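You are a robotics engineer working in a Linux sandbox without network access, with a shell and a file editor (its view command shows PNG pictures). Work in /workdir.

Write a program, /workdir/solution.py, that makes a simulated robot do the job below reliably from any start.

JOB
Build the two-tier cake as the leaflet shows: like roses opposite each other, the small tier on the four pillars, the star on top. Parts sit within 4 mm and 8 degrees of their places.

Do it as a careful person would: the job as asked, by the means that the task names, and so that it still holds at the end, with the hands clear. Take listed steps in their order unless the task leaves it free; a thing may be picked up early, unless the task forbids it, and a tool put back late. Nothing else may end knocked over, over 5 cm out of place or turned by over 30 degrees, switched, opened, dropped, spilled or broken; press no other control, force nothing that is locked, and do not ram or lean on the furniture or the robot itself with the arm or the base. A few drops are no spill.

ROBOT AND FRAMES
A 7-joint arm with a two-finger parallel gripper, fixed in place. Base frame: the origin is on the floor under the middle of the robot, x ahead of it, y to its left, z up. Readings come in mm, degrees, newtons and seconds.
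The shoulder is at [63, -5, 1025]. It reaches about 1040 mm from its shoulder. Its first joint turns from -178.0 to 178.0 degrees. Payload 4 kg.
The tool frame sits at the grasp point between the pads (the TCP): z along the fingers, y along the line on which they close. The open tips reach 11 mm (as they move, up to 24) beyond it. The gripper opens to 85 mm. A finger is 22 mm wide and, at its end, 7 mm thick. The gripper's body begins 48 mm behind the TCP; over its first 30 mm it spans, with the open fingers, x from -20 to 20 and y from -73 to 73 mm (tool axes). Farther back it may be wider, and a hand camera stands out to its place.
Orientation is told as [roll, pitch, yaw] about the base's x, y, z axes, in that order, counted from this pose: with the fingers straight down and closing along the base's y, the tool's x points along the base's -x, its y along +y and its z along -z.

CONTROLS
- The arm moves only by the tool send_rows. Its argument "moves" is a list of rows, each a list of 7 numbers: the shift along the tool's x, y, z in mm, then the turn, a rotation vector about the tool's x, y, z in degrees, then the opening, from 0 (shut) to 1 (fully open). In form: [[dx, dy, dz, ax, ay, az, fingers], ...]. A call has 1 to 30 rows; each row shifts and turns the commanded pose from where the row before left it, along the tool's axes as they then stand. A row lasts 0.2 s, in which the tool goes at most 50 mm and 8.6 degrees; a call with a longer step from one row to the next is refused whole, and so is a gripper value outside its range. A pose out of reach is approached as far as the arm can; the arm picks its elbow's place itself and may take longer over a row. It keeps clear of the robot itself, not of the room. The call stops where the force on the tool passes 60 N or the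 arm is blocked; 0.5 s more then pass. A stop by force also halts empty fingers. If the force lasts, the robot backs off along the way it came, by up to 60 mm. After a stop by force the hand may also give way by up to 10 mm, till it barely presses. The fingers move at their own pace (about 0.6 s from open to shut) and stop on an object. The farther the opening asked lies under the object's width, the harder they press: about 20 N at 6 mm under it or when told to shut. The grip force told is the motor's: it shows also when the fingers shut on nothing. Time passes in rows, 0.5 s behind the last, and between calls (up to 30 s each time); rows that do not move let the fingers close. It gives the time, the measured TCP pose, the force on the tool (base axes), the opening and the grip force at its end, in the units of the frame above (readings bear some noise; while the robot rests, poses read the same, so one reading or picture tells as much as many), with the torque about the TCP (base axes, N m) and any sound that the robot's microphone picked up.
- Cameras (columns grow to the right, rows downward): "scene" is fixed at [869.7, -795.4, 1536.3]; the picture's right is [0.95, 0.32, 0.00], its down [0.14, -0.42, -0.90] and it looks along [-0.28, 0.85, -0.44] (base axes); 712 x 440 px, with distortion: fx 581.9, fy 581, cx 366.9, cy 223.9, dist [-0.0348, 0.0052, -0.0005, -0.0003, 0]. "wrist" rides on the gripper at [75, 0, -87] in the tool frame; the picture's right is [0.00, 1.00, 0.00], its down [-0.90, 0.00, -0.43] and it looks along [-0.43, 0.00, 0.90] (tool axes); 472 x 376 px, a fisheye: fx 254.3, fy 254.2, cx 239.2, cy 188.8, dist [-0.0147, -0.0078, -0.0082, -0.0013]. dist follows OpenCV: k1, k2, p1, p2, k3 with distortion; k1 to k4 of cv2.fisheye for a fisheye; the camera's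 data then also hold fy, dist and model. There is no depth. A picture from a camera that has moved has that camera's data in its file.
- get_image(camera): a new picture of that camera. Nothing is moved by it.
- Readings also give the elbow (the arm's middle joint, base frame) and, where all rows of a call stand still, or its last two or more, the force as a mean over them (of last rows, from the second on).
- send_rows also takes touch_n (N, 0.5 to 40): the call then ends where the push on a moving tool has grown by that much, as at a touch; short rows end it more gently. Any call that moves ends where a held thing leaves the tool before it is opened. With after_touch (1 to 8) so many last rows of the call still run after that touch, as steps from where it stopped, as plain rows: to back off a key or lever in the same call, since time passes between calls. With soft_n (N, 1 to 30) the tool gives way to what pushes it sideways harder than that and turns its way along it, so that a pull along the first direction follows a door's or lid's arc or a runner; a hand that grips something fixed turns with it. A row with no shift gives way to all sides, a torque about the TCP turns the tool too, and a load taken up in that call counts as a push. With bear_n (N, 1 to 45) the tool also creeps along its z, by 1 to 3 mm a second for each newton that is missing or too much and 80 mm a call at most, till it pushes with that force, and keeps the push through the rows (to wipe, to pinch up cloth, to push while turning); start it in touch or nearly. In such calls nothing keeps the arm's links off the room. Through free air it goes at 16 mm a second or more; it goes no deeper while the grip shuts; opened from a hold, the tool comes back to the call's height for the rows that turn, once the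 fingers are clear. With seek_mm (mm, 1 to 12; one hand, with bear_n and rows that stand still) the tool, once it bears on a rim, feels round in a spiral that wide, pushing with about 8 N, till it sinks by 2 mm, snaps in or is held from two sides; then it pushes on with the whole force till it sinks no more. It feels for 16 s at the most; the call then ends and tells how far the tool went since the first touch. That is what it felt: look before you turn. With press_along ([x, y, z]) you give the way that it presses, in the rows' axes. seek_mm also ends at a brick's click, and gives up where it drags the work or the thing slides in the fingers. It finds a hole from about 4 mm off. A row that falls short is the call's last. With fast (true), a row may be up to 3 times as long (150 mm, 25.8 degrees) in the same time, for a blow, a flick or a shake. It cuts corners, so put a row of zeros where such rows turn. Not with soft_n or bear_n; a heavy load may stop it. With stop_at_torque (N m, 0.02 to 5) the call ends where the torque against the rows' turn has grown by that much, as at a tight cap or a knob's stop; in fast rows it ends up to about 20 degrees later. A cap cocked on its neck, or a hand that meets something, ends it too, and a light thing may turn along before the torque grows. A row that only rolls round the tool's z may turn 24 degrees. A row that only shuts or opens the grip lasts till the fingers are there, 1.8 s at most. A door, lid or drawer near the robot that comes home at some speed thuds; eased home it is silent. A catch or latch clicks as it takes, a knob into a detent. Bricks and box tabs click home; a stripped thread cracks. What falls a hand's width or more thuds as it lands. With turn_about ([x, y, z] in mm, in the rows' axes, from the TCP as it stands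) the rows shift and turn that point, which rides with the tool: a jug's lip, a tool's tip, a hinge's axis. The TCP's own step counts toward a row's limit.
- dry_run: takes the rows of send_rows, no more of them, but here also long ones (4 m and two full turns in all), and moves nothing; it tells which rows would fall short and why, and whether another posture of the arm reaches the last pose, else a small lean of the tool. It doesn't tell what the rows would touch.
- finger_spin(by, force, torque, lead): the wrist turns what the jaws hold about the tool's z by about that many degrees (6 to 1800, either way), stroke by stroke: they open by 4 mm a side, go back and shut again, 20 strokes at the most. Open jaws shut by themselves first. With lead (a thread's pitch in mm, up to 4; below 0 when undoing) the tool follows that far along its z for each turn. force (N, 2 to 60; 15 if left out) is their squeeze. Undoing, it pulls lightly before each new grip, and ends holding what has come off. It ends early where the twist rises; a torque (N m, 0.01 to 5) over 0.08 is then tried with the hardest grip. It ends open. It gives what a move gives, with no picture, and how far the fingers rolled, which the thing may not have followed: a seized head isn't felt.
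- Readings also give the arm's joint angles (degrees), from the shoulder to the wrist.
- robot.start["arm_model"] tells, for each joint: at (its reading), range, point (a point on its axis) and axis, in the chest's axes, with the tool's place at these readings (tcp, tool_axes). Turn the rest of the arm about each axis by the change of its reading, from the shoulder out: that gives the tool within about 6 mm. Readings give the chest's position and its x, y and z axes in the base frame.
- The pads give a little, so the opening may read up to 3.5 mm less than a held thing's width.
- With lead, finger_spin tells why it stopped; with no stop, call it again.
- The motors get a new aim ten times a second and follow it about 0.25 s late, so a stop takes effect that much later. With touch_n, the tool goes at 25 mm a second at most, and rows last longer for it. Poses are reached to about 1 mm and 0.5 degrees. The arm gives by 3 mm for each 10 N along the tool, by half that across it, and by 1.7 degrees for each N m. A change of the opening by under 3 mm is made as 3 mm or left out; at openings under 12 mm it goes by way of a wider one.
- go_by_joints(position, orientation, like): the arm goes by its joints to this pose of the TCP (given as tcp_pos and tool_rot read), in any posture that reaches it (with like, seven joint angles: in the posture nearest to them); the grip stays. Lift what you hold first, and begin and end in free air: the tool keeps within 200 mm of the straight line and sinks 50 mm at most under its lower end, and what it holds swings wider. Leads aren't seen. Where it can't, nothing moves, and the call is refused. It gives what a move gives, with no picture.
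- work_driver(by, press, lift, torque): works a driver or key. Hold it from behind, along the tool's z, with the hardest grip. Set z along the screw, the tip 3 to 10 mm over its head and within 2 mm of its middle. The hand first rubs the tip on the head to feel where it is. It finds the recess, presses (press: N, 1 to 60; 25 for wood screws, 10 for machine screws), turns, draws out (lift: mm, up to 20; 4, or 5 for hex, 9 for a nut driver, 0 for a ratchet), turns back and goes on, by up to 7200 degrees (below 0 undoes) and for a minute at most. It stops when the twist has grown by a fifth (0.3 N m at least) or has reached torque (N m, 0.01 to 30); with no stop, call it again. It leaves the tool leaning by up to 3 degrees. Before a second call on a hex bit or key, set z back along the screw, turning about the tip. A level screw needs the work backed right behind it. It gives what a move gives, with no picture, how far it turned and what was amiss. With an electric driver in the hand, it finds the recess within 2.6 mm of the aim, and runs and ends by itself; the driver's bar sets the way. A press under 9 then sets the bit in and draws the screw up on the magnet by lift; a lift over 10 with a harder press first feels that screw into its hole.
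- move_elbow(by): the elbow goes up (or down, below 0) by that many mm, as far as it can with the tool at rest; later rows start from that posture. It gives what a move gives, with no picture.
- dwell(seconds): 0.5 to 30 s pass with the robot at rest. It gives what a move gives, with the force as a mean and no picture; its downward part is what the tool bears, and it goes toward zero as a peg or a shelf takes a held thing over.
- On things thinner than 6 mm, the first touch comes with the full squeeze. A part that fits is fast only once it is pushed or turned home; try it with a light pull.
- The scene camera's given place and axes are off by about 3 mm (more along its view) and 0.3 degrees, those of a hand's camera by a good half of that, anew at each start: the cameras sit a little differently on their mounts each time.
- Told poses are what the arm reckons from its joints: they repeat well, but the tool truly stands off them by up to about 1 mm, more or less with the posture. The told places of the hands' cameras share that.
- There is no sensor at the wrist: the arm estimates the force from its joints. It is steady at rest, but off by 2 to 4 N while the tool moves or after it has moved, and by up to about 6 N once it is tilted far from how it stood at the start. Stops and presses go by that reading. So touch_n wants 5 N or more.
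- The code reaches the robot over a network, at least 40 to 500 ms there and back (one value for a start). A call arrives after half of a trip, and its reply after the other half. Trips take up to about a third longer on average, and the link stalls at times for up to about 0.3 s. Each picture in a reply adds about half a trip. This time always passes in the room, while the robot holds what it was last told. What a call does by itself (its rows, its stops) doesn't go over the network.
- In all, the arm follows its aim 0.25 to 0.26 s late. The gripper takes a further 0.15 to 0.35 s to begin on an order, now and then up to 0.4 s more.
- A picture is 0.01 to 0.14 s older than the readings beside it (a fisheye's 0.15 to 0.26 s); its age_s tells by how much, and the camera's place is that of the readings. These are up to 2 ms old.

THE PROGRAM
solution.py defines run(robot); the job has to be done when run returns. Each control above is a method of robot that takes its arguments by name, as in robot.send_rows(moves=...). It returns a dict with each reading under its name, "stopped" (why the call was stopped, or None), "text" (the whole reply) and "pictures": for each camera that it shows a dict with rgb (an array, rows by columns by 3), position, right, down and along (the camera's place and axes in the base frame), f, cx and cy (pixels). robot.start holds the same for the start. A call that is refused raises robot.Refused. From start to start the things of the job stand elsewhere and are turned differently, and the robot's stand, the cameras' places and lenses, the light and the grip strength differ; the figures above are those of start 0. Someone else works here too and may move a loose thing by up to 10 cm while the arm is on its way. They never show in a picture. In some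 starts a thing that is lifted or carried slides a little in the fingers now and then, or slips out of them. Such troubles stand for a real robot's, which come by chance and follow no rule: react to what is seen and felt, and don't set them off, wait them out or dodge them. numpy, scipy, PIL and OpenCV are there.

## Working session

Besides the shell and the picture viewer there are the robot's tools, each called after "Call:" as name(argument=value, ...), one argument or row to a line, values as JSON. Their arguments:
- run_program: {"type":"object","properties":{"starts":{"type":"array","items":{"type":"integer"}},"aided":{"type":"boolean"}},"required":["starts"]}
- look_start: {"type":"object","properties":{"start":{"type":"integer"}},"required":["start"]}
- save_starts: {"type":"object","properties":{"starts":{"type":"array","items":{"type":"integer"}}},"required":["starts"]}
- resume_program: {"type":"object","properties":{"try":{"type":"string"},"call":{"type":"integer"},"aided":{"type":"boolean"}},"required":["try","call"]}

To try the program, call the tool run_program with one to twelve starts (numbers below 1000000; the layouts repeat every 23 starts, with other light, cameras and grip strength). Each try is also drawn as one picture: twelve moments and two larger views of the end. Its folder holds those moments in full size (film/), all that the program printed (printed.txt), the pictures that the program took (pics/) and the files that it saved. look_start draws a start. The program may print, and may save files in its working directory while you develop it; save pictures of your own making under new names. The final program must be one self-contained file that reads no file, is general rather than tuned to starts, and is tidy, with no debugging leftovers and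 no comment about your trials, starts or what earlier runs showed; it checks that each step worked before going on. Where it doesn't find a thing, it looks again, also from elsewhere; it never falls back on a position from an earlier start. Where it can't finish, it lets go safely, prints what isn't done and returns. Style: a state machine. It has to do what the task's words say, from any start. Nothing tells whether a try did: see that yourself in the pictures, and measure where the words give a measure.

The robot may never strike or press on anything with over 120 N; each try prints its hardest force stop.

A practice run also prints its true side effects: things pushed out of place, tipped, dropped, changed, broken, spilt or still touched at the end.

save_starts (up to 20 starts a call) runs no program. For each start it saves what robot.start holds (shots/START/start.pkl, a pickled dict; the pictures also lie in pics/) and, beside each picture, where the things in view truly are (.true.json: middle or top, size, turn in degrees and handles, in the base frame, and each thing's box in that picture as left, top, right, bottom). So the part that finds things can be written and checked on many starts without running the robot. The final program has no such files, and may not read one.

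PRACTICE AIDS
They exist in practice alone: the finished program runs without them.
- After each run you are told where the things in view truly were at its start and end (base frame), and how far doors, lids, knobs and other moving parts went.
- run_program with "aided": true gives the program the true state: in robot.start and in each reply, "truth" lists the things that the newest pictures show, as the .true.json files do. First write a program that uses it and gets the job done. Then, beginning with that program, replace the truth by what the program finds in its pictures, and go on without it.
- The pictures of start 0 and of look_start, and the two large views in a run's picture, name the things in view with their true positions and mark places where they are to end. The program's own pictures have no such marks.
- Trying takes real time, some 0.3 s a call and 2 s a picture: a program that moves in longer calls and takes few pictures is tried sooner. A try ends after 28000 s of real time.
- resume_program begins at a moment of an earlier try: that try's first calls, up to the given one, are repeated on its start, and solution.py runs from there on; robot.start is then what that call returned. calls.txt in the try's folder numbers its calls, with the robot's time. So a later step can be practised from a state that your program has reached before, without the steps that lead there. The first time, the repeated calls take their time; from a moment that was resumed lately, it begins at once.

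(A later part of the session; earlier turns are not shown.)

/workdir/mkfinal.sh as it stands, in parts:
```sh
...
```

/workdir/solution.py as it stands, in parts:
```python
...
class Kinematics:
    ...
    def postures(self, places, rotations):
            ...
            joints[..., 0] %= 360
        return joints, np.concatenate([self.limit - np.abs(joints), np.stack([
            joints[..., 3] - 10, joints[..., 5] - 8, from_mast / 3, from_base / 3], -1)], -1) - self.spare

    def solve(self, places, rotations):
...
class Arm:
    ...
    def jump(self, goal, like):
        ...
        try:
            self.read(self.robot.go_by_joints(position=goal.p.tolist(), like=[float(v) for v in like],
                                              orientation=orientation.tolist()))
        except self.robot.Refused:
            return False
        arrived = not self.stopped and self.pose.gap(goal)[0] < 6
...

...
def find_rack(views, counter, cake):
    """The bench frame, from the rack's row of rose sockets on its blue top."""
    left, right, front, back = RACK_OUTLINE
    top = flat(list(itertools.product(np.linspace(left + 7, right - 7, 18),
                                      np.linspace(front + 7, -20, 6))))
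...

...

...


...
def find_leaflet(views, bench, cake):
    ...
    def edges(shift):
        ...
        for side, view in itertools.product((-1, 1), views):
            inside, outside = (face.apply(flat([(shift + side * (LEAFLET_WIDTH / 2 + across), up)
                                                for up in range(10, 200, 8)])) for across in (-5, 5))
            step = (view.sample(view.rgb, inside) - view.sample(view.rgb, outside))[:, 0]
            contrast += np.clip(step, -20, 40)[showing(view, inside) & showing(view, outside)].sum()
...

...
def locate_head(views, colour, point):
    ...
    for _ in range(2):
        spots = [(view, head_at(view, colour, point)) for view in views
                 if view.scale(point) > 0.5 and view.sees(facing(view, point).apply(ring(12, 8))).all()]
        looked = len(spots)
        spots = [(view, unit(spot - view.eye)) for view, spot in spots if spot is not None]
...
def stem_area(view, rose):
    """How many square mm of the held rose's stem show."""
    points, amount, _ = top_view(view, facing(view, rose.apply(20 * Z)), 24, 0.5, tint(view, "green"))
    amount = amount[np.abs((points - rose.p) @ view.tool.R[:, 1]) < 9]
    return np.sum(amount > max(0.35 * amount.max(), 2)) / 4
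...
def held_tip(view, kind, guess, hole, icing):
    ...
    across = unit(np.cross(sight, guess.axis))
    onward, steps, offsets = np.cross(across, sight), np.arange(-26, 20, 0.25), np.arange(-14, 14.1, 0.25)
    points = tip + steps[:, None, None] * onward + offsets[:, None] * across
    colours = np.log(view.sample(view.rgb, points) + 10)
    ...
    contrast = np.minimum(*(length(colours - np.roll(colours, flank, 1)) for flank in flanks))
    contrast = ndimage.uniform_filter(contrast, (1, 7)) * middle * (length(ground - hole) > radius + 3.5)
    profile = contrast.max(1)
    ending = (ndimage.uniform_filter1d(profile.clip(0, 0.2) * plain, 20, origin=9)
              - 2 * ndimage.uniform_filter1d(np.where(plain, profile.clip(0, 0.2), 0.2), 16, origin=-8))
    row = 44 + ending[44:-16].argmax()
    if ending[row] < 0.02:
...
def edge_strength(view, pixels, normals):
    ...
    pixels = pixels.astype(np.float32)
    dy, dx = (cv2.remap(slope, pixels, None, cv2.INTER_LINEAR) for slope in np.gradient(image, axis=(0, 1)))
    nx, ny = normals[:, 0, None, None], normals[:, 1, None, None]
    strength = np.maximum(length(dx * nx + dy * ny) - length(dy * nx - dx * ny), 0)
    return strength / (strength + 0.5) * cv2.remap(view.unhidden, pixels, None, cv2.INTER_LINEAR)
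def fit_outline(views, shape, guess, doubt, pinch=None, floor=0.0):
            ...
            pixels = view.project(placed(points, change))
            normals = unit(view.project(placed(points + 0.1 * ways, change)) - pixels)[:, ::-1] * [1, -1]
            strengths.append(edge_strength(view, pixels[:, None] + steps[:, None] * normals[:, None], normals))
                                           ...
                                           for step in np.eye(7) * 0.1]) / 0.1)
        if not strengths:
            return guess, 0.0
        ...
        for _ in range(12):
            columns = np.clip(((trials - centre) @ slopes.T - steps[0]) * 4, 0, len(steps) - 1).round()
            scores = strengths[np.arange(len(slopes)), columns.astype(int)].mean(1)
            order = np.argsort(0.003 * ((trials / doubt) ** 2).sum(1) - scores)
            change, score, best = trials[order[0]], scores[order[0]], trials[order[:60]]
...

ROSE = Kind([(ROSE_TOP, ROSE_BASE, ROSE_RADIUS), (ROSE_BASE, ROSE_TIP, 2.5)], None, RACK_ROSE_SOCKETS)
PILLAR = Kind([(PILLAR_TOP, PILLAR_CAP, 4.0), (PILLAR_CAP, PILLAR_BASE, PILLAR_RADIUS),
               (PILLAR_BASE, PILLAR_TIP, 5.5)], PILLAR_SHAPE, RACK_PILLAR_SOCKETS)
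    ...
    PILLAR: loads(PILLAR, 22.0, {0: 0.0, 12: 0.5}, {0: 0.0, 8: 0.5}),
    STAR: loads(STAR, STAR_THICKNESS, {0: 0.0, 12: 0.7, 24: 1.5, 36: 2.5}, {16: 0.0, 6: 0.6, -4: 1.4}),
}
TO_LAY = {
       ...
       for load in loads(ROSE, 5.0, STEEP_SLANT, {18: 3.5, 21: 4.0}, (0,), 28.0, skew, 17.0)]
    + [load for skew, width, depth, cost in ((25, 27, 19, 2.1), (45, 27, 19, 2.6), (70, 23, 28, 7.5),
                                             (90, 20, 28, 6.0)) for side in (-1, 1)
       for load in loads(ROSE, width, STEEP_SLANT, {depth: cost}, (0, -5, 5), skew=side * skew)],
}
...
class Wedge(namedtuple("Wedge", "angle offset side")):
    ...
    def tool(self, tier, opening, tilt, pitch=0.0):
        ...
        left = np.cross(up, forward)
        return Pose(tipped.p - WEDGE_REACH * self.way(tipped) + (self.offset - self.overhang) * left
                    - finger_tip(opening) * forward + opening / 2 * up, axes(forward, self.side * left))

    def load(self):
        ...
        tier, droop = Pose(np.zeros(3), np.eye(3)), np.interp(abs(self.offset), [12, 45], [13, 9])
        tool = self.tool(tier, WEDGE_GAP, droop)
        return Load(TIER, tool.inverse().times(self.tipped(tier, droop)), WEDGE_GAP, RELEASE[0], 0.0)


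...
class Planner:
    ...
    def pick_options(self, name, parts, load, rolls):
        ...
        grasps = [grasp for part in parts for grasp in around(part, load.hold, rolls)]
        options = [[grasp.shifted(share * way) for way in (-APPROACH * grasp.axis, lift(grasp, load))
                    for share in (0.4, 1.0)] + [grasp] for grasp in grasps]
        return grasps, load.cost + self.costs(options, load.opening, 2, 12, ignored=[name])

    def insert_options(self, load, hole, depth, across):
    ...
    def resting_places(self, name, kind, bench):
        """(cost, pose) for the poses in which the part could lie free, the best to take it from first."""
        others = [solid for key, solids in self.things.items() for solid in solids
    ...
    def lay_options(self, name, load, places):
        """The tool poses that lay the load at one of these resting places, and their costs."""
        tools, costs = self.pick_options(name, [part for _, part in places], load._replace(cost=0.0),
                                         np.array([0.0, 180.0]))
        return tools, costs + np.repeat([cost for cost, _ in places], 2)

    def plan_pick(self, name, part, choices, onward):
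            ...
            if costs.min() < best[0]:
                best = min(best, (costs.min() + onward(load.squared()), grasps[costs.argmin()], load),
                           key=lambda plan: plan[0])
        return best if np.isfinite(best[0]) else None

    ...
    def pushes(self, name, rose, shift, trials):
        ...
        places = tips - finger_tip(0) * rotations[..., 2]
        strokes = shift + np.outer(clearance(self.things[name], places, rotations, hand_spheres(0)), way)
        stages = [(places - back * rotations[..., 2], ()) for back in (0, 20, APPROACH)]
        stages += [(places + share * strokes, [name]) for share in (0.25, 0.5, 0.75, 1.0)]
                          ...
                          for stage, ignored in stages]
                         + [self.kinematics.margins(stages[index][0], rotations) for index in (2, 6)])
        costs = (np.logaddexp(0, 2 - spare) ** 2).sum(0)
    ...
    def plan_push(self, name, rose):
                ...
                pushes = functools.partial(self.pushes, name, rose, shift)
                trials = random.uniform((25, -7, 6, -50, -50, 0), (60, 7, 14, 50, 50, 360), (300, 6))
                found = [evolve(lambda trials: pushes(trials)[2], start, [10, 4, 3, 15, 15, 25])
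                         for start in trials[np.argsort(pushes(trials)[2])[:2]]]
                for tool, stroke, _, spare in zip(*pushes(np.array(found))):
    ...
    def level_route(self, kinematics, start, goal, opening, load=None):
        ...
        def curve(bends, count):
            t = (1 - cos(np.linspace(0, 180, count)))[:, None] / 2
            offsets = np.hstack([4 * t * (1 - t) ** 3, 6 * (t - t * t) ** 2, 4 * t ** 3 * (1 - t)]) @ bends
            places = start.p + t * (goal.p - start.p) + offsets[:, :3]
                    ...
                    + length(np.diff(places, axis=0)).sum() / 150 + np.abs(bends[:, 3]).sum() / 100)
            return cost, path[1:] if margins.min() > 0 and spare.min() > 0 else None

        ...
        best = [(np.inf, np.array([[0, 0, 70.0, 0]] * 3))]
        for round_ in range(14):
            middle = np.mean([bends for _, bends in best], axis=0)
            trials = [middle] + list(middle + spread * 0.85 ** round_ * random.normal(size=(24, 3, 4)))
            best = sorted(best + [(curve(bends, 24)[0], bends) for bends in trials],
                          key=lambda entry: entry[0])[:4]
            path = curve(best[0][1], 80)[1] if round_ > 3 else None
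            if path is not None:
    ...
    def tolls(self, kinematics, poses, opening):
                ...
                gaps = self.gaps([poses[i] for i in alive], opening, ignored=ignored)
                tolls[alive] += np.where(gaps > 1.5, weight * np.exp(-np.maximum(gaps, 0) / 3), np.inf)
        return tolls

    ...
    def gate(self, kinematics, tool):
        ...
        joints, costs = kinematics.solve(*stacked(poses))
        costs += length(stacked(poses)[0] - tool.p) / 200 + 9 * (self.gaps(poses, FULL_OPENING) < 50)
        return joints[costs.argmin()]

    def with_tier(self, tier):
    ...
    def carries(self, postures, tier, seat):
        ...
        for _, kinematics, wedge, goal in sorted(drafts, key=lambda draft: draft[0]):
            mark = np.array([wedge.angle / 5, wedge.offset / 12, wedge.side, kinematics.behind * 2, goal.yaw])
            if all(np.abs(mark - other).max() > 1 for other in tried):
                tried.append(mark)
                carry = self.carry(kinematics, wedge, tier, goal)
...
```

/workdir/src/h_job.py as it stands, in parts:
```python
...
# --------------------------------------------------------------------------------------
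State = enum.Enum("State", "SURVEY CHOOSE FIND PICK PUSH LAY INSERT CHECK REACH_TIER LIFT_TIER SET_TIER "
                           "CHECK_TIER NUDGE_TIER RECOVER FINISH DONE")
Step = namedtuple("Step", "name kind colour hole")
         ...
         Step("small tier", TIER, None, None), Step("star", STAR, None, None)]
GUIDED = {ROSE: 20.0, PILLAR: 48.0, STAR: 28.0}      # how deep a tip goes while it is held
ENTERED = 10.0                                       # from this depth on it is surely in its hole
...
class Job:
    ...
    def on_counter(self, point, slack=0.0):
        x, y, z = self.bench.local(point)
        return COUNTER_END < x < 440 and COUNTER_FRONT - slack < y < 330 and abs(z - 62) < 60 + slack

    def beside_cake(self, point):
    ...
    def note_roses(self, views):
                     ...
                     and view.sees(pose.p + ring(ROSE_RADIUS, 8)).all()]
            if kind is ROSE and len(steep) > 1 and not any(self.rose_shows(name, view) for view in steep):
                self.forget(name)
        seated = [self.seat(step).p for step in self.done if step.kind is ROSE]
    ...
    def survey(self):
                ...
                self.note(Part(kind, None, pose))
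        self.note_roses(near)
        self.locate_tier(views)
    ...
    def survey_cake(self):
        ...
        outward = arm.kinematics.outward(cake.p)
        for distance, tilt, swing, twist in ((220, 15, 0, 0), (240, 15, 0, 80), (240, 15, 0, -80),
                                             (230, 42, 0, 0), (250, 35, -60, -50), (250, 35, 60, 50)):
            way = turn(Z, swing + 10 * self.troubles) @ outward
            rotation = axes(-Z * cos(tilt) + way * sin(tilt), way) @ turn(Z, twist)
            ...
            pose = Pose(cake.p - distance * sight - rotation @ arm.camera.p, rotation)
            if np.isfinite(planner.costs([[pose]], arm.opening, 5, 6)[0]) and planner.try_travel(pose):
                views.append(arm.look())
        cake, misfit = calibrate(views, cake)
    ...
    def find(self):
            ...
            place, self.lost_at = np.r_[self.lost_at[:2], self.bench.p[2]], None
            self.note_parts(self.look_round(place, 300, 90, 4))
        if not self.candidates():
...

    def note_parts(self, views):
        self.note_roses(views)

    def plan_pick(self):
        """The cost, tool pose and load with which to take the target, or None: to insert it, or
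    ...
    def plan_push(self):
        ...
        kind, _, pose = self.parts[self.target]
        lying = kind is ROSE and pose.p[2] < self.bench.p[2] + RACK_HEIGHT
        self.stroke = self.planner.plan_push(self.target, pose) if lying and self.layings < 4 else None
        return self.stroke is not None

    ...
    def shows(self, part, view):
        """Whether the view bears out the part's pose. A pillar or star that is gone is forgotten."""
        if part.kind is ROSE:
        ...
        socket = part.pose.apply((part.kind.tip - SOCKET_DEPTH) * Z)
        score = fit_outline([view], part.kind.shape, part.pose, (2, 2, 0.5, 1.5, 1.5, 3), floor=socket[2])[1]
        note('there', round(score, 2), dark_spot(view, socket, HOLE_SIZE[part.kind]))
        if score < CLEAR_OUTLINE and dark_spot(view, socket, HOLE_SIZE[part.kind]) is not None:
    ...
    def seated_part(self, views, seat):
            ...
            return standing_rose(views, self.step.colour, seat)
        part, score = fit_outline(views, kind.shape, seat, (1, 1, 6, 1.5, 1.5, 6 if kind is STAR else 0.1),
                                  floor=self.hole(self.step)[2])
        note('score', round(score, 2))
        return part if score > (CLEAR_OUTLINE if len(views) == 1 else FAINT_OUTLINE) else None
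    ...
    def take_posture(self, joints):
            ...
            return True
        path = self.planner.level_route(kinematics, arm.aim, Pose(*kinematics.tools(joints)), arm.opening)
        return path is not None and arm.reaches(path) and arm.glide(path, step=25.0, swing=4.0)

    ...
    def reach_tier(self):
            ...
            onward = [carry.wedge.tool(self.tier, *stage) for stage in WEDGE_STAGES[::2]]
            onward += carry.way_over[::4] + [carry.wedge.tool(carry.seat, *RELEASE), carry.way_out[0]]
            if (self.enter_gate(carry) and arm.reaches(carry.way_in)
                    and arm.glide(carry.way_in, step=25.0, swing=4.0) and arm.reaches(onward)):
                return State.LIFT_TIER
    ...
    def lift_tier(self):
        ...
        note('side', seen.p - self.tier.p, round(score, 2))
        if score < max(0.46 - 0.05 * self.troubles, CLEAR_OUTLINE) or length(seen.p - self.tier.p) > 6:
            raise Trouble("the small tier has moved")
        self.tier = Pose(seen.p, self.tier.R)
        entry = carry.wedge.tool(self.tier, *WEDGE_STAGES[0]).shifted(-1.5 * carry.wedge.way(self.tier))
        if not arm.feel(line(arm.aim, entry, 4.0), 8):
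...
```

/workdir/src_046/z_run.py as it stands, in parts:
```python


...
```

```bash
cd /workdir; cat > e1.py <<'E'
from ed import *
sub('c','''        return joints, np.concatenate([self.limit - np.abs(joints), np.stack([
            joints[..., 3] - 10, joints[..., 5] - 8, from_mast / 3, from_base / 3], -1)], -1) - self.spare
''','''        room = np.stack([joints[..., 3] - 10, joints[..., 5] - 8, from_mast / 3, from_base / 3], -1)
        return joints, np.concatenate([self.limit - np.abs(joints), room], -1) - self.spare
''')
sub('d','''            self.read(self.robot.go_by_joints(position=goal.p.tolist(), like=[float(v) for v in like],
                                              orientation=orientation.tolist()))
''','''            self.read(self.robot.go_by_joints(position=goal.p.tolist(),
                                              orientation=orientation.tolist(),
                                              like=[float(angle) for angle in like]))
''')
sub('e','''            inside, outside = (face.apply(flat([(shift + side * (LEAFLET_WIDTH / 2 + across), up)
                                                for up in range(10, 200, 8)])) for across in (-5, 5))
''','''            edge = flat([(shift + side * LEAFLET_WIDTH / 2, up) for up in range(10, 200, 8)])
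            inside, outside = face.apply(edge - 5 * side * X), face.apply(edge + 5 * side * X)
''')
sub('e','''    left, right, front, back = RACK_OUTLINE
    top =''','''    left, right, front, _ = RACK_OUTLINE
    top =''')
sub('f','''        spots = [(view, head_at(view, colour, point)) for view in views
                 if view.scale(point) > 0.5 and view.sees(facing(view, point).apply(ring(12, 8))).all()]
''','''        spots = [(view, head_at(view, colour, point)) for view in views if view.scale(point) > 0.5
                 and view.sees(facing(view, point).apply(ring(12, 8))).all()]
''')
sub('f','''    points, amount, _ = top_view(view, facing(view, rose.apply(20 * Z)), 24, 0.5, tint(view, "green"))
''','''    frame = facing(view, rose.apply(20 * Z))
    points, amount, _ = top_view(view, frame, 24, 0.5, tint(view, "green"))
''')
sub('f','''    onward, steps, offsets = np.cross(across, sight), np.arange(-26, 20, 0.25), np.arange(-14, 14.1, 0.25)
''','''    onward = np.cross(across, sight)
    steps, offsets = np.arange(-26, 20, 0.25), np.arange(-14, 14.1, 0.25)
''')
sub('f','''    contrast = ndimage.uniform_filter(contrast, (1, 7)) * middle * (length(ground - hole) > radius + 3.5)
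''','''    contrast = ndimage.uniform_filter(contrast, (1, 7)) * middle
    contrast *= length(ground - hole) > radius + 3.5
''')
sub('f','''    ending = (ndimage.uniform_filter1d(profile.clip(0, 0.2) * plain, 20, origin=9)
              - 2 * ndimage.uniform_filter1d(np.where(plain, profile.clip(0, 0.2), 0.2), 16, origin=-8))
''','''    capped = profile.clip(0, 0.2)
    ending = (ndimage.uniform_filter1d(capped * plain, 20, origin=9)
              - 2 * ndimage.uniform_filter1d(np.where(plain, capped, 0.2), 16, origin=-8))
''')
sub('f','''    dy, dx = (cv2.remap(slope, pixels, None, cv2.INTER_LINEAR) for slope in np.gradient(image, axis=(0, 1)))
''','''    dy, dx = (cv2.remap(slope, pixels, None, cv2.INTER_LINEAR)
              for slope in np.gradient(image, axis=(0, 1)))
''')
between('f','''            normals = unit(view.project(placed(points + 0.1''','''        if not strengths:''','''            tangents = unit(view.project(placed(points + 0.1 * ways, change)) - pixels)
            normals = tangents[:, ::-1] * [1, -1]
            crossings = pixels[:, None] + steps[:, None] * normals[:, None]
            strengths.append(edge_strength(view, crossings, normals))
            nudged = [view.project(placed(points, change + step)) for step in np.eye(7) * 0.1]
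            slopes.append(dot(nudged - pixels, normals).T / 0.1)
''')
sub('f','''            columns = np.clip(((trials - centre) @ slopes.T - steps[0]) * 4, 0, len(steps) - 1).round()
            scores = strengths[np.arange(len(slopes)), columns.astype(int)].mean(1)
''','''            columns = np.clip(((trials - centre) @ slopes.T - steps[0]) * 4, 0, len(steps) - 1)
            scores = strengths[np.arange(len(slopes)), columns.round().astype(int)].mean(1)
''')
sub('g','''ROSE_TIP, 2.5)], None, RACK_ROSE_SOCKETS)''','''ROSE_TIP, 2.5)], None,
            RACK_ROSE_SOCKETS)''')
sub('g','''36: 2.5}, {16: 0.0, 6: 0.6, -4: 1.4}),''','''36: 2.5},
                {16: 0.0, 6: 0.6, -4: 1.4}),''')
sub('g','''    + [load for skew, width, depth, cost in ((25, 27, 19, 2.1), (45, 27, 19, 2.6), (70, 23, 28, 7.5),
                                             (90, 20, 28, 6.0)) for side in (-1, 1)
''','''    + [load for side in (-1, 1) for skew, width, depth, cost in (
        (25, 27, 19, 2.1), (45, 27, 19, 2.6), (70, 23, 28, 7.5), (90, 20, 28, 6.0))
''')
sub('g','''        return Pose(tipped.p - WEDGE_REACH * self.way(tipped) + (self.offset - self.overhang) * left
                    - finger_tip(opening) * forward + opening / 2 * up, axes(forward, self.side * left))
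''','''        tip = tipped.p - WEDGE_REACH * self.way(tipped) + (self.offset - self.overhang) * left
        return Pose(tip - finger_tip(opening) * forward + opening / 2 * up,
                    axes(forward, self.side * left))
''')
sub('g','''        tool = self.tool(tier, WEDGE_GAP, droop)
        return Load(TIER, tool.inverse().times(self.tipped(tier, droop)), WEDGE_GAP, RELEASE[0], 0.0)
''','''        hold = self.tool(tier, WEDGE_GAP, droop).inverse().times(self.tipped(tier, droop))
        return Load(TIER, hold, WEDGE_GAP, RELEASE[0], 0.0)
''')
sub('g','''        options = [[grasp.shifted(share * way) for way in (-APPROACH * grasp.axis, lift(grasp, load))
                    for share in (0.4, 1.0)] + [grasp] for grasp in grasps]
''','''        options = [[grasp.shifted(share * way)
                    for way in (-APPROACH * grasp.axis, lift(grasp, load))
                    for share in (0.4, 1.0)] + [grasp] for grasp in grasps]
''')
sub('g','''"""(cost, pose) for the poses in which the part could lie free, the best to take it from first."""''','''"""(cost, pose) wherever the part could lie free, the best to take it from first."""''')
sub('g','''        tools, costs = self.pick_options(name, [part for _, part in places], load._replace(cost=0.0),
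                                         np.array([0.0, 180.0]))
''','''        tools, costs = self.pick_options(name, [part for _, part in places],
                                         load._replace(cost=0.0), np.array([0.0, 180.0]))
''')
sub('g','''                best = min(best, (costs.min() + onward(load.squared()), grasps[costs.argmin()], load),
                           key=lambda plan: plan[0])
''','''                total = costs.min() + onward(load.squared())
                best = min(best, (total, grasps[costs.argmin()], load), key=lambda plan: plan[0])
''')
sub('g','''        strokes = shift + np.outer(clearance(self.things[name], places, rotations, hand_spheres(0)), way)
''','''        free = clearance(self.things[name], places, rotations, hand_spheres(0))
        strokes = shift + np.outer(free, way)
''')
sub('g','''+ [self.kinematics.margins(stages[index][0], rotations) for index in (2, 6)])''','''+ [self.kinematics.margins(stage, rotations) for stage, _ in stages[::2]])''')
sub('g','''                trials = random.uniform((25, -7, 6, -50, -50, 0), (60, 7, 14, 50, 50, 360), (300, 6))
''','''                trials = random.uniform((25, -7, 6, -50, -50, 0), (60, 7, 14, 50, 50, 360),
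                                        (300, 6))
''')
between('g','''            offsets = np.hstack([4 * t''','''            return cost, path''','''            shares = np.hstack([4 * t * (1 - t) ** 3, 6 * (t - t * t) ** 2, 4 * t ** 3 * (1 - t)])
            places = start.p + t * (goal.p - start.p) + shares @ bends[:, :3]
            rotations = (turn(Z, shares @ bends[:, 3]) @ start.R
                         @ Rotation.from_rotvec(t * whole).as_matrix())
            path = list(map(Pose, places, rotations))
            margins = kinematics.margins(places, rotations)
            spare = self.gaps(path, opening, load) - wanted_gaps(places, ends)
            cost = (np.mean(np.logaddexp(0, 4 - margins) ** 2 + np.logaddexp(0, 2 - spare) ** 2)
                    + length(np.diff(places, axis=0)).sum() / 150 + np.abs(bends[:, 3]).sum() / 100)
''')
sub('g','''        for round_ in range(14):
''','''        for index in range(14):
''')
sub('g','''            trials = [middle] + list(middle + spread * 0.85 ** round_ * random.normal(size=(24, 3, 4)))
''','''            trials = [middle, *(middle + spread * 0.85 ** index * random.normal(size=(24, 3, 4)))]
''')
sub('g','if round_ > 3 else','if index > 3 else')
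sub('g','''                tolls[alive] += np.where(gaps > 1.5, weight * np.exp(-np.maximum(gaps, 0) / 3), np.inf)
''','''                tolls[alive] += weight * np.exp(-np.maximum(gaps, 0) / 3)
                tolls[alive[gaps <= 1.5]] = np.inf
''')
sub('g','''        costs += length(stacked(poses)[0] - tool.p) / 200 + 9 * (self.gaps(poses, FULL_OPENING) < 50)
''','''        costs += length(stacked(poses)[0] - tool.p) / 200
        costs += 9 * (self.gaps(poses, FULL_OPENING) < 50)
''')
sub('g','''            mark = np.array([wedge.angle / 5, wedge.offset / 12, wedge.side, kinematics.behind * 2, goal.yaw])
''','''            mark = np.array([wedge.angle / 5, wedge.offset / 12, wedge.side, kinematics.behind * 2,
                             goal.yaw])
''')
sub('h','''CHECK REACH_TIER LIFT_TIER SET_TIER "
                           "CHECK_TIER''','''CHECK REACH_TIER LIFT_TIER "
                           "SET_TIER CHECK_TIER''')
sub('h','''        return COUNTER_END < x < 440 and COUNTER_FRONT - slack < y < 330 and abs(z - 62) < 60 + slack
''','''        return (COUNTER_END < x < 440 and COUNTER_FRONT - slack < y < 330
                and abs(z - 62) < 60 + slack)
''')
sub('h','''            if kind is ROSE and len(steep) > 1 and not any(self.rose_shows(name, view) for view in steep):
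''','''            if kind is ROSE and len(steep) > 1 \\
                    and not any(self.rose_shows(name, view) for view in steep):
''')
sub('h','''        for distance, tilt, swing, twist in ((220, 15, 0, 0), (240, 15, 0, 80), (240, 15, 0, -80),
                                             (230, 42, 0, 0), (250, 35, -60, -50), (250, 35, 60, 50)):
''','''        for distance, tilt, swing, twist in CAKE_VIEWS:
''')
sub('h','''            if np.isfinite(planner.costs([[pose]], arm.opening, 5, 6)[0]) and planner.try_travel(pose):
''','''            possible = np.isfinite(planner.costs([[pose]], arm.opening, 5, 6)[0])
            if possible and planner.try_travel(pose):
''')
sub('h','''GUIDED = {''','''# Views of the large tier: distance, the hand's tilt, the way it tilts, and its twist.
CAKE_VIEWS = [(220, 15, 0, 0), (240, 15, 0, 80), (240, 15, 0, -80), (230, 42, 0, 0),
              (250, 35, -60, -50), (250, 35, 60, 50)]
GUIDED = {''')
sub('h','''        lying = kind is ROSE and pose.p[2] < self.bench.p[2] + RACK_HEIGHT
        self.stroke = self.planner.plan_push(self.target, pose) if lying and self.layings < 4 else None
''','''        self.stroke = None
        if kind is ROSE and pose.p[2] < self.bench.p[2] + RACK_HEIGHT and self.layings < 4:
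            self.stroke = self.planner.plan_push(self.target, pose)
''')
sub('h','''"""Whether the view bears out the part's pose. A pillar or star that is gone is forgotten."""''','''"""Whether the view bears out the part's pose. A missing pillar or star is forgotten."""''')
sub('h','''        score = fit_outline([view], part.kind.shape, part.pose, (2, 2, 0.5, 1.5, 1.5, 3), floor=socket[2])[1]
''','''        _, score = fit_outline([view], part.kind.shape, part.pose, (2, 2, 0.5, 1.5, 1.5, 3),
                               floor=socket[2])
''')
sub('h','''        part, score = fit_outline(views, kind.shape, seat, (1, 1, 6, 1.5, 1.5, 6 if kind is STAR else 0.1),
                                  floor=self.hole(self.step)[2])
''','''        doubt = (1, 1, 6, 1.5, 1.5, 6 if kind is STAR else 0.1)
        part, score = fit_outline(views, kind.shape, seat, doubt, floor=self.hole(self.step)[2])
''')
sub('h','''        path = self.planner.level_route(kinematics, arm.aim, Pose(*kinematics.tools(joints)), arm.opening)
''','''        goal = Pose(*kinematics.tools(joints))
        path = self.planner.level_route(kinematics, arm.aim, goal, arm.opening)
''')
sub('h','''            onward += carry.way_over[::4] + [carry.wedge.tool(carry.seat, *RELEASE), carry.way_out[0]]
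''','''            onward += carry.way_over[::4]
            onward += [carry.wedge.tool(carry.seat, *RELEASE), carry.way_out[0]]
''')
sub('h','''        if score < max(0.46 - 0.05 * self.troubles, CLEAR_OUTLINE) or length(seen.p - self.tier.p) > 6:
''','''        if (score < max(0.46 - 0.05 * self.troubles, CLEAR_OUTLINE)
                or length(seen.p - self.tier.p) > 6):
''')
sub('h','''        entry = carry.wedge.tool(self.tier, *WEDGE_STAGES[0]).shifted(-1.5 * carry.wedge.way(self.tier))
''','''        entry = carry.wedge.tool(self.tier, *WEDGE_STAGES[0])
        entry = entry.shifted(-1.5 * carry.wedge.way(self.tier))
''')
sub('h','''        if length(tier.p - seat.p) > 3.5 or tier.p[2] > seat.p[2] + 2.2 or angle_between(tier.axis, Z) > 2.2:
''','''        if (length(tier.p - seat.p) > 3.5 or tier.p[2] > seat.p[2] + 2.2
                or angle_between(tier.axis, Z) > 2.2):
''')
sub('h','''            if self.places is None and (self.attempts < MOST_ATTEMPTS or self.load.kind not in TO_LAY):
''','''            if self.places is None and (self.attempts < MOST_ATTEMPTS
                                        or self.load.kind not in TO_LAY):
''')
s=open('/workdir/src/h_job.py').read()
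s=s.replace('''    def note_parts(self, views):
        self.note_roses(views)

''','').replace('self.note_parts(','self.note_roses(')
open('/workdir/src/h_job.py','w').write(s)
for f in 'a_head b_cam c_model d_arm e_see f_parts g_plan h_job'.split():
    p='/workdir/src/%s.py'%f; s=open(p).read().strip('\n'); open(p,'w').write(s+'\n\n\n')
open('/workdir/src/z_run.py','w').write('def run(robot):\n    Job(robot).run()\n')
E
python3 e1.py; ./mkfinal.sh; awk 'length>100{print FILENAME":"FNR": "$0}' solution.py; grep -n -B3 "^# -----" solution.py | grep -c . ; ./mk.sh dev/hooks.py dev/run.py; cat > t51.py <<'E'
from fake import *
job,V=fakejob('046_start17',8); print(job.things['leaflet'][0].frame.p)
for v in V:
    if v.tag.endswith('lift_tier') or 'lift_tier' in v.tag:
        T=[t for t in v.truth if 'small' in t['name']][0]
        print(v.tag, fit_outline([v],TIER_SHAPE,level_pose(*T['centre'][:2],895,-45),(3,3,1.5,.3,.3,.1))[1]); break
E
python3 t51.py; python3 t16.py 3 2>&1 | tail -3; python3 t46.py 0 | head -1
```

```text
90
[552.3 698.9 956.6]
run/g/lift_tier 0.531495785946781
 3 BEH 237/-19 s1 turn -4 in [ -5.   0. -35.] out [ -0.   0. -35.] 12.4 7.1 9.7 gaps [33.] [10.9] t 13
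12 (145, -56, -111, 90) slant 108 skew 63 at [ 0.  0. 28.] w23 tilt 18 cost 11.5 t5 | push [145. -14.  12.]->[145. -49.  12.] axis [-0.   0.6 -0.8] t3Traceback (most recent call last):
  File "/workdir/t46.py", line 16, in <module>
    for c in [(12,145,-56,-111),(12,145,-14,90,76),(21,62,34,135,73),(3,145,10,-90),(5,145,-30,90,72),(6,145,40,90,72),(1,0,34,0,72),(1,60,34,180,72),(1,112,34,170,72)]: case(*c)
                                                                                                                                                                          ~~~~^^^^
  File "/workdir/t46.py", line 13, in case
    print(s,(x,y,d,tilt),out,flush=True)
    ~~~~~^^^^^^^^^^^^^^^^^^^^^^^^^^^^^^^
BrokenPipeError: [Errno 32] Broken pipe
Exception ignored on flushing sys.stdout:
BrokenPipeError: [Errno 32] Broken pipe
```

Call:
run_program(
  starts=[58,67,46,61,49,53,68,60,52,50],
)

```text
start 58: the program ran to its end; ended at 995 s after 554 calls; force stops 0; side effects: none; picture: runs/051_start58/film.png
truly, at the start (base frame, mm): large cake tier middle [478.0, 390.0, 891.0], turned -44.0 degrees; small cake tier middle [256.0, 503.0, 921.0], turned -45.0 degrees; cake pillar middle [559.0, 201.0, 920.0], turned -45.0 degrees; pink sugar rose middle [754.0, 288.0, 863.0], turned 144.0 degrees; cake pillar middle [595.0, 164.0, 920.0], turned -45.0 degrees; pink sugar rose middle [687.0, -28.0, 863.0], turned 114.0 degrees; cake pillar middle [682.0, 80.0, 920.0], turned -45.0 degrees; yellow sugar rose middle [616.0, 6.0, 863.0], turned 4.0 degrees; cake pillar middle [717.0, 42.0, 920.0], turned -45.0 degrees; star topper middle [638.0, 120.0, 904.0], turned -45.0 degrees
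truly, at the end (base frame, mm): large cake tier middle [478.0, 390.0, 891.0], turned -44.0 degrees; small cake tier middle [477.0, 390.0, 1006.0], turned -43.0 degrees; cake pillar middle [477.0, 456.0, 927.0], turned -14.0 degrees; pink sugar rose middle [531.0, 447.0, 926.0], turned 36.0 degrees; cake pillar middle [544.0, 391.0, 927.0], turned -18.0 degrees; pink sugar rose middle [424.0, 334.0, 926.0], turned -140.0 degrees; cake pillar middle [412.0, 389.0, 927.0], turned 52.0 degrees; yellow sugar rose middle [534.0, 337.0, 926.0], turned 167.0 degrees; cake pillar middle [479.0, 324.0, 927.0], turned -5.0 degrees; yellow sugar rose middle [421.0, 445.0, 926.0], turned 162.0 degrees; star topper middle [477.0, 388.0, 1034.0], turned -44.0 degrees
The cake is built.

start 67: the program ran to its end; ended at 643 s after 318 calls; force stops 0; side effects: none; picture: runs/051_start67/film.png
truly, at the start (base frame, mm): large cake tier middle [482.0, 386.0, 891.0], turned -48.0 degrees; small cake tier middle [256.0, 503.0, 921.0], turned -45.0 degrees; cake pillar middle [559.0, 201.0, 920.0], turned -45.0 degrees; pink sugar rose middle [723.0, 199.0, 863.0], turned -155.0 degrees; cake pillar middle [595.0, 164.0, 920.0], turned -45.0 degrees; pink sugar rose middle [635.0, 256.0, 863.0], turned 140.0 degrees; cake pillar middle [682.0, 80.0, 920.0], turned -45.0 degrees; yellow sugar rose middle [866.0, 156.0, 863.0], turned -10.0 degrees; cake pillar middle [717.0, 42.0, 920.0], turned -45.0 degrees; yellow sugar rose middle [724.0, 124.0, 859.0], turned 47.0 degrees; star topper middle [638.0, 120.0, 904.0], turned -45.0 degrees
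truly, at the end (base frame, mm): large cake tier middle [482.0, 386.0, 891.0], turned -48.0 degrees; small cake tier middle [256.0, 503.0, 921.0], turned -45.0 degrees; cake pillar middle [559.0, 201.0, 920.0], turned -45.0 degrees; pink sugar rose middle [541.0, 437.0, 926.0], turned 95.0 degrees; cake pillar middle [595.0, 164.0, 920.0], turned -45.0 degrees; pink sugar rose middle [635.0, 256.0, 863.0], turned 140.0 degrees; cake pillar middle [682.0, 80.0, 920.0], turned -45.0 degrees; yellow sugar rose middle [849.0, 184.0, 859.0], turned -56.0 degrees; cake pillar middle [717.0, 42.0, 920.0], turned -45.0 degrees; yellow sugar rose middle [733.0, 99.0, 859.0], turned 50.0 degrees; star topper middle [638.0, 120.0, 904.0], turned -45.0 degrees; fountain auger middle [733.0, -45.0, 928.0], turned -45.0 degrees; fountain column middle [797.0, 19.0, 930.0], turned -45.0 degrees
left yellow rose: the fingers shut to 16.5 mm
left yellow rose: no clear way to the next pose
left yellow rose: no clear way to the next pose
   call 186 stopped in row 11: the force on the tool changed by as much as was ask [] [-3.7, 0.4, 2.8]
left yellow rose: the fingers shut to 16.5 mm
left yellow rose: the part can not be reached
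   call 251 stopped in row 10: the held thing left the tool; the commanded pose is [] [-1.3, -0.2, 1.8]
left yellow rose: the arm did not arrive (stopped in row 10: the held thing left the tool; the commanded pose is now the measured one)
left yellow rose: no clear way up
left yellow rose: no clear way up
   call 297  ['out of reach, approached as far as the arm can: row 1 (row 1: joint 4 at its end (1 is at the shoulder); short by 10.0 mm and 0.0 degrees)'] [-0.5, -1.3, 0.6]
left yellow rose: no clear way up
   call 299  ['out of reach, approached as far as the arm can: row 1 (row 1: joint 4 at its end (1 is at the shoulder); short by 3.0 mm and 0.0 degrees)'] [0.3, -0.3, 1.1]
   call 302  ['out of reach, approached as far as the arm can: row 1 (row 1: joint 4 at its end (1 is at the shoulder); short by 12.0 mm and 0.0 degrees)'] [-0.7, -0.9, 0.7]
left yellow rose: no clear way up
   call 304  ['out of reach, approached as far as the arm can: row 1 (row 1: joint 4 at its end (1 is at the shoulder); short by 3.0 mm and 0.0 degrees)'] [-0.3, 0.0, -0.8]
   call 306  ['out of reach, approached as far as the arm can: row 1 (row 1: joint 4 at its end (1 is at the shoulder); short by 12.0 mm and 0.0 degrees)'] [-0.6, 0.4, -1.1]
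left yellow rose: no clear way up
   call 310  ['out of reach, approached as far as the arm can: row 1 (row 1: joint 4 at its end (1 is at the shoulder); short by 12.0 mm and 0.0 degrees)'] [-1.3, -0.4, -0.7]
left yellow rose: no clear way up
   call 313  ['out of reach, approached as far as the arm can: row 1 (row 1: joint 4 at its end (1 is at the shoulder); short by 12.0 mm and 0.0 degrees)'] [-1.3, -0.8, -0.4]
left yellow rose: no clear way up
   call 314 stopped in row 8: the force on the tool changed by as much as was aske [] [-1.9, -0.5, 1.6]
Not done: left yellow rose, right yellow rose, front pink rose, back left pillar, back right pillar, front left pillar, front right pillar, small tier, star

start 46: the program ran to its end; ended at 752 s after 470 calls; force stops 0; side effects: none; picture: runs/051_start46/film.png
truly, at the start (base frame, mm): large cake tier middle [472.0, 375.0, 891.0], turned -41.0 degrees; small cake tier middle [256.0, 503.0, 921.0], turned -45.0 degrees; cake pillar middle [559.0, 201.0, 920.0], turned -45.0 degrees; pink sugar rose middle [568.0, 54.0, 863.0], turned -121.0 degrees; cake pillar middle [595.0, 164.0, 920.0], turned -45.0 degrees; pink sugar rose middle [688.0, 231.0, 863.0], turned -135.0 degrees; cake pillar middle [682.0, 80.0, 920.0], turned -45.0 degrees; yellow sugar rose middle [714.0, 163.0, 863.0], turned 116.0 degrees; cake pillar middle [717.0, 42.0, 920.0], turned -45.0 degrees; yellow sugar rose middle [659.0, 16.0, 880.0], turned -45.0 degrees; star topper middle [638.0, 120.0, 904.0], turned -45.0 degrees; fountain auger middle [733.0, -45.0, 928.0], turned -45.0 degrees
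truly, at the end (base frame, mm): large cake tier middle [472.0, 375.0, 891.0], turned -41.0 degrees; small cake tier middle [471.0, 375.0, 1006.0], turned -40.0 degrees; cake pillar middle [468.0, 440.0, 927.0], turned -17.0 degrees; pink sugar rose middle [420.0, 315.0, 926.0], turned -140.0 degrees; cake pillar middle [538.0, 378.0, 927.0], turned -20.0 degrees; pink sugar rose middle [523.0, 434.0, 926.0], turned 84.0 degrees; cake pillar middle [406.0, 371.0, 927.0], turned 59.0 degrees; yellow sugar rose middle [413.0, 426.0, 926.0], turned -171.0 degrees; cake pillar middle [476.0, 308.0, 927.0], turned -6.0 degrees; yellow sugar rose middle [530.0, 322.0, 926.0], turned -3.0 degrees; star topper middle [472.0, 375.0, 1034.0], turned -41.0 degrees
back pink rose: the part has moved
back pink rose: the part is not where it was
   call 131 stopped in row 15: the force on the tool changed by as much as was ask [] [0.6, -0.3, 3.3]
   call 325 stopped in row 4: the force on the tool changed by as much as was aske [] [0.7, -0.8, -0.9]
The cake is built.

start 61: the program ran to its end; ended at 925 s after 483 calls; force stops 0; side effects: none; picture: runs/051_start61/film.png
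truly, at the start (base frame, mm): large cake tier middle [366.0, 335.0, 891.0], turned -122.0 degrees; small cake tier middle [150.0, 468.0, 921.0], turned -45.0 degrees; cake pillar middle [453.0, 165.0, 920.0], turned -45.0 degrees; pink sugar rose middle [420.0, 57.0, 863.0], turned 46.0 degrees; cake pillar middle [489.0, 129.0, 920.0], turned -45.0 degrees; pink sugar rose middle [676.0, 86.0, 863.0], turned 127.0 degrees; cake pillar middle [576.0, 45.0, 920.0], turned -45.0 degrees; yellow sugar rose middle [638.0, 242.0, 863.0], turned 3.0 degrees; cake pillar middle [611.0, 7.0, 920.0], turned -45.0 degrees; yellow sugar rose middle [561.0, 206.0, 859.0], turned 154.0 degrees; star topper middle [532.0, 84.0, 904.0], turned -45.0 degrees; fountain auger middle [627.0, -80.0, 928.0], turned -45.0 degrees; fountain column middle [691.0, -16.0, 930.0], turned -45.0 degrees
truly, at the end (base frame, mm): large cake tier middle [366.0, 335.0, 891.0], turned -122.0 degrees; small cake tier middle [367.0, 336.0, 1006.0], turned -32.0 degrees; cake pillar middle [351.0, 400.0, 927.0], turned -11.0 degrees; cake pillar middle [430.0, 351.0, 927.0], turned -16.0 degrees; pink sugar rose middle [326.0, 269.0, 926.0], turned -147.0 degrees; cake pillar middle [302.0, 320.0, 927.0], turned 72.0 degrees; yellow sugar rose middle [433.0, 294.0, 926.0], turned 96.0 degrees; cake pillar middle [381.0, 271.0, 927.0], turned -47.0 degrees; star topper middle [368.0, 336.0, 1034.0], turned -32.0 degrees; cake leaflet middle [570.0, 513.0, 983.0], turned -45.0 degrees
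   call 161 stopped in row 12: the force on the tool changed by as much as was ask [] [-1.4, 0.9, 1.7]
   call 222 stopped in row 12: the force on the tool changed by as much as was ask [] [-0.3, 2.0, 0.3]
The cake is built.

start 49: the program ran to its end; ended at 803 s after 542 calls; force stops 0; side effects: none; picture: runs/051_start49/film.png
truly, at the start (base frame, mm): large cake tier middle [329.0, 367.0, 891.0], turned -49.0 degrees; small cake tier middle [150.0, 539.0, 921.0], turned -45.0 degrees; cake pillar middle [453.0, 236.0, 920.0], turned -45.0 degrees; pink sugar rose middle [565.0, -23.0, 863.0], turned 47.0 degrees; cake pillar middle [489.0, 199.0, 920.0], turned -45.0 degrees; pink sugar rose middle [510.0, 48.0, 859.0], turned -128.0 degrees; cake pillar middle [576.0, 115.0, 920.0], turned -45.0 degrees; yellow sugar rose middle [563.0, 281.0, 863.0], turned -161.0 degrees; cake pillar middle [611.0, 78.0, 920.0], turned -45.0 degrees; yellow sugar rose middle [641.0, 233.0, 863.0], turned 81.0 degrees; star topper middle [532.0, 155.0, 904.0], turned -45.0 degrees; fountain auger middle [627.0, -9.0, 928.0], turned -45.0 degrees; fountain column middle [691.0, 54.0, 930.0], turned -45.0 degrees
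truly, at the end (base frame, mm): large cake tier middle [329.0, 367.0, 891.0], turned -49.0 degrees; small cake tier middle [329.0, 368.0, 1006.0], turned -49.0 degrees; cake pillar middle [334.0, 433.0, 927.0], turned -27.0 degrees; pink sugar rose middle [270.0, 316.0, 926.0], turned -169.0 degrees; cake pillar middle [262.0, 372.0, 927.0], turned 113.0 degrees; yellow sugar rose middle [278.0, 427.0, 926.0], turned -119.0 degrees; cake pillar middle [324.0, 301.0, 927.0], turned 11.0 degrees; star topper middle [330.0, 368.0, 1034.0], turned -49.0 degrees; cake leaflet middle [510.0, 575.0, 983.0], turned -54.0 degrees
front left pillar: the part does not come upright
The cake is built.

start 53: the program ran to its end; ended at 873 s after 487 calls; force stops 0; side effects: none; picture: runs/051_start53/film.png
truly, at the start (base frame, mm): large cake tier middle [391.0, 284.0, 891.0], turned -38.0 degrees; small cake tier middle [185.0, 433.0, 921.0], turned -45.0 degrees; cake pillar middle [488.0, 130.0, 920.0], turned -45.0 degrees; pink sugar rose middle [672.0, 3.0, 863.0], turned 23.0 degrees; cake pillar middle [525.0, 93.0, 920.0], turned -45.0 degrees; pink sugar rose middle [615.0, -99.0, 863.0], turned -31.0 degrees; cake pillar middle [611.0, 9.0, 920.0], turned -45.0 degrees; yellow sugar rose middle [741.0, 125.0, 863.0], turned -66.0 degrees; cake pillar middle [646.0, -28.0, 920.0], turned -45.0 degrees; yellow sugar rose middle [596.0, 238.0, 859.0], turned -26.0 degrees; star topper middle [567.0, 49.0, 904.0], turned -45.0 degrees; fountain auger middle [663.0, -115.0, 928.0], turned -45.0 degrees; fountain column middle [726.0, -52.0, 930.0], turned -45.0 degrees
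truly, at the end (base frame, mm): large cake tier middle [391.0, 284.0, 891.0], turned -38.0 degrees; small cake tier middle [392.0, 284.0, 1006.0], turned -38.0 degrees; cake pillar middle [383.0, 349.0, 927.0], turned -21.0 degrees; pink sugar rose middle [342.0, 222.0, 926.0], turned -128.0 degrees; cake pillar middle [457.0, 292.0, 927.0], turned -18.0 degrees; pink sugar rose middle [440.0, 345.0, 926.0], turned 169.0 degrees; cake pillar middle [326.0, 276.0, 927.0], turned 72.0 degrees; yellow sugar rose middle [452.0, 236.0, 926.0], turned -151.0 degrees; cake pillar middle [399.0, 218.0, 927.0], turned -71.0 degrees; yellow sugar rose middle [329.0, 332.0, 926.0], turned -154.0 degrees; star topper middle [393.0, 285.0, 1034.0], turned -38.0 degrees; cake leaflet middle [607.0, 455.0, 983.0], turned -50.0 degrees
   call 101 stopped in row 13: the force on the tool changed by as much as was ask [] [0.5, -1.2, -0.1]
   call 226 stopped in row 13: the force on the tool changed by as much as was ask [] [-0.7, -0.3, 0.5]
   call 227 stopped in row 3: the force on the tool changed by as much as was aske [] [-1.2, 0.7, 0.7]
   call 228 stopped in row 2: the force on the tool changed by as much as was aske [] [-1.8, 0.0, -1.8]
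   call 229 stopped in row 2: the force on the tool changed by as much as was aske [] [-1.7, 0.5, -1.4]
   call 230 stopped in row 4: the force on the tool changed by as much as was aske [] [-3.4, 0.2, -1.9]
   call 231 stopped in row 2: the force on the tool changed by as much as was aske [] [-3.8, -0.2, -0.8]
   call 429 stopped in row 1: the held thing left the tool; the commanded pose is  [] [0.1, 5.2, -0.7]
The cake is built.

start 68: the program ran to its end; ended at 746 s after 458 calls; force stops 0; side effects: none; picture: runs/051_start68/film.png
truly, at the start (base frame, mm): large cake tier middle [464.0, 359.0, 891.0], turned -58.0 degrees; small cake tier middle [256.0, 503.0, 921.0], turned -45.0 degrees; cake pillar middle [559.0, 201.0, 920.0], turned -45.0 degrees; pink sugar rose middle [704.0, 191.0, 863.0], turned 176.0 degrees; cake pillar middle [595.0, 164.0, 920.0], turned -45.0 degrees; pink sugar rose middle [668.0, 289.0, 863.0], turned -142.0 degrees; cake pillar middle [682.0, 80.0, 920.0], turned -45.0 degrees; yellow sugar rose middle [583.0, 28.0, 863.0], turned -66.0 degrees; cake pillar middle [717.0, 42.0, 920.0], turned -45.0 degrees; yellow sugar rose middle [635.0, -15.0, 859.0], turned -94.0 degrees; star topper middle [638.0, 120.0, 904.0], turned -45.0 degrees; fountain auger middle [733.0, -45.0, 928.0], turned -45.0 degrees; fountain column middle [797.0, 19.0, 930.0], turned -45.0 degrees
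truly, at the end (base frame, mm): large cake tier middle [464.0, 359.0, 891.0], turned -58.0 degrees; small cake tier middle [463.0, 360.0, 1006.0], turned -58.0 degrees; pink sugar rose middle [398.0, 319.0, 926.0], turned -168.0 degrees; cake pillar middle [528.0, 343.0, 927.0], turned -28.0 degrees; pink sugar rose middle [530.0, 400.0, 926.0], turned -179.0 degrees; cake pillar middle [399.0, 375.0, 927.0], turned 52.0 degrees; cake pillar middle [449.0, 294.0, 927.0], turned -23.0 degrees; yellow sugar rose middle [505.0, 292.0, 926.0], turned -103.0 degrees; star topper middle [464.0, 359.0, 1034.0], turned -59.0 degrees
The cake is built.

start 60: the program ran to its end; ended at 934 s after 583 calls; force stops 0; side effects: none; picture: runs/051_start60/film.png
truly, at the start (base frame, mm): large cake tier middle [342.0, 333.0, 891.0], turned -48.0 degrees; small cake tier middle [150.0, 468.0, 921.0], turned -45.0 degrees; cake pillar middle [453.0, 165.0, 920.0], turned -45.0 degrees; pink sugar rose middle [620.0, 116.0, 863.0], turned 33.0 degrees; cake pillar middle [489.0, 129.0, 920.0], turned -45.0 degrees; pink sugar rose middle [517.0, 245.0, 863.0], turned 53.0 degrees; cake pillar middle [576.0, 45.0, 920.0], turned -45.0 degrees; yellow sugar rose middle [591.0, 252.0, 863.0], turned -132.0 degrees; cake pillar middle [611.0, 7.0, 920.0], turned -45.0 degrees; yellow sugar rose middle [466.0, 6.0, 859.0], turned 32.0 degrees; star topper middle [532.0, 84.0, 904.0], turned -45.0 degrees
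truly, at the end (base frame, mm): large cake tier middle [342.0, 333.0, 891.0], turned -48.0 degrees; small cake tier middle [344.0, 333.0, 1006.0], turned -48.0 degrees; cake pillar middle [345.0, 399.0, 927.0], turned -20.0 degrees; pink sugar rose middle [400.0, 387.0, 926.0], turned -149.0 degrees; cake pillar middle [408.0, 330.0, 927.0], turned -18.0 degrees; pink sugar rose middle [285.0, 281.0, 926.0], turned 97.0 degrees; cake pillar middle [276.0, 336.0, 927.0], turned 117.0 degrees; cake pillar middle [339.0, 267.0, 927.0], turned 10.0 degrees; yellow sugar rose middle [395.0, 275.0, 926.0], turned 166.0 degrees; star topper middle [344.0, 332.0, 1034.0], turned -48.0 degrees; cake leaflet middle [529.0, 524.0, 983.0], turned -44.0 degrees
back pink rose: the part has moved
back pink rose: the part is not where it was
   call 308 stopped in row 12: the force on the tool changed by as much as was ask [] [0.8, -0.2, 0.5]
front left pillar: the part's tip does not show
The cake is built.

start 52: the program ran to its end; ended at 751 s after 470 calls; force stops 0; side effects: none; picture: runs/051_start52/film.png
truly, at the start (base frame, mm): large cake tier middle [457.0, 378.0, 891.0], turned -41.0 degrees; small cake tier middle [256.0, 503.0, 921.0], turned -45.0 degrees; cake pillar middle [559.0, 201.0, 920.0], turned -45.0 degrees; pink sugar rose middle [750.0, 178.0, 863.0], turned -8.0 degrees; cake pillar middle [595.0, 164.0, 920.0], turned -45.0 degrees; pink sugar rose middle [654.0, 304.0, 863.0], turned 129.0 degrees; cake pillar middle [682.0, 80.0, 920.0], turned -45.0 degrees; yellow sugar rose middle [718.0, 249.0, 863.0], turned -75.0 degrees; cake pillar middle [717.0, 42.0, 920.0], turned -45.0 degrees; yellow sugar rose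 middle [615.0, 241.0, 859.0], turned -37.0 degrees; star topper middle [638.0, 120.0, 904.0], turned -45.0 degrees
truly, at the end (base frame, mm): large cake tier middle [457.0, 378.0, 891.0], turned -41.0 degrees; small cake tier middle [456.0, 379.0, 1006.0], turned -41.0 degrees; pink sugar rose middle [406.0, 319.0, 926.0], turned -137.0 degrees; cake pillar middle [523.0, 382.0, 927.0], turned -15.0 degrees; pink sugar rose middle [509.0, 437.0, 926.0], turned 107.0 degrees; cake pillar middle [391.0, 374.0, 927.0], turned 65.0 degrees; yellow sugar rose middle [516.0, 327.0, 926.0], turned -166.0 degrees; cake pillar middle [461.0, 312.0, 927.0], turned -6.0 degrees; star topper middle [456.0, 380.0, 1034.0], turned -41.0 degrees
   call 340 stopped in row 24: the force on the tool changed by as much as was ask [] [-0.6, -1.9, 1.8]
   call 341 stopped in row 3: the force on the tool changed by as much as was aske [] [1.2, -1.8, 3.2]
The cake is built.

start 50: the program ran to its end; ended at 903 s after 461 calls; force stops 0; side effects: none; picture: runs/051_start50/film.png
truly, at the start (base frame, mm): large cake tier middle [459.0, 266.0, 891.0], turned -47.0 degrees; small cake tier middle [221.0, 397.0, 921.0], turned -45.0 degrees; cake pillar middle [523.0, 95.0, 920.0], turned -45.0 degrees; pink sugar rose middle [737.0, 147.0, 863.0], turned -26.0 degrees; cake pillar middle [560.0, 58.0, 920.0], turned -45.0 degrees; pink sugar rose middle [826.0, 87.0, 863.0], turned 122.0 degrees; cake pillar middle [646.0, -26.0, 920.0], turned -45.0 degrees; yellow sugar rose middle [604.0, 174.0, 863.0], turned 159.0 degrees; cake pillar middle [682.0, -64.0, 920.0], turned -45.0 degrees; yellow sugar rose middle [716.0, 8.0, 859.0], turned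 -145.0 degrees; star topper middle [602.0, 14.0, 904.0], turned -45.0 degrees; fountain auger middle [698.0, -151.0, 928.0], turned -45.0 degrees; fountain column middle [762.0, -87.0, 930.0], turned -45.0 degrees
truly, at the end (base frame, mm): large cake tier middle [459.0, 266.0, 891.0], turned -47.0 degrees; small cake tier middle [460.0, 266.0, 1006.0], turned -47.0 degrees; cake pillar middle [461.0, 331.0, 927.0], turned -20.0 degrees; cake pillar middle [526.0, 264.0, 927.0], turned -22.0 degrees; pink sugar rose middle [403.0, 213.0, 926.0], turned -167.0 degrees; cake pillar middle [393.0, 268.0, 927.0], turned 71.0 degrees; cake pillar middle [458.0, 200.0, 927.0], turned -80.0 degrees; yellow sugar rose middle [513.0, 208.0, 926.0], turned 163.0 degrees; star topper middle [460.0, 267.0, 1034.0], turned -47.0 degrees; cake leaflet middle [634.0, 452.0, 983.0], turned -48.0 degrees
left yellow rose: the part has moved
left yellow rose: the part is not where it was
   call 345 stopped in row 25: the force on the tool changed by as much as was ask [] [-0.7, 0.1, -0.7]
The cake is built.
```

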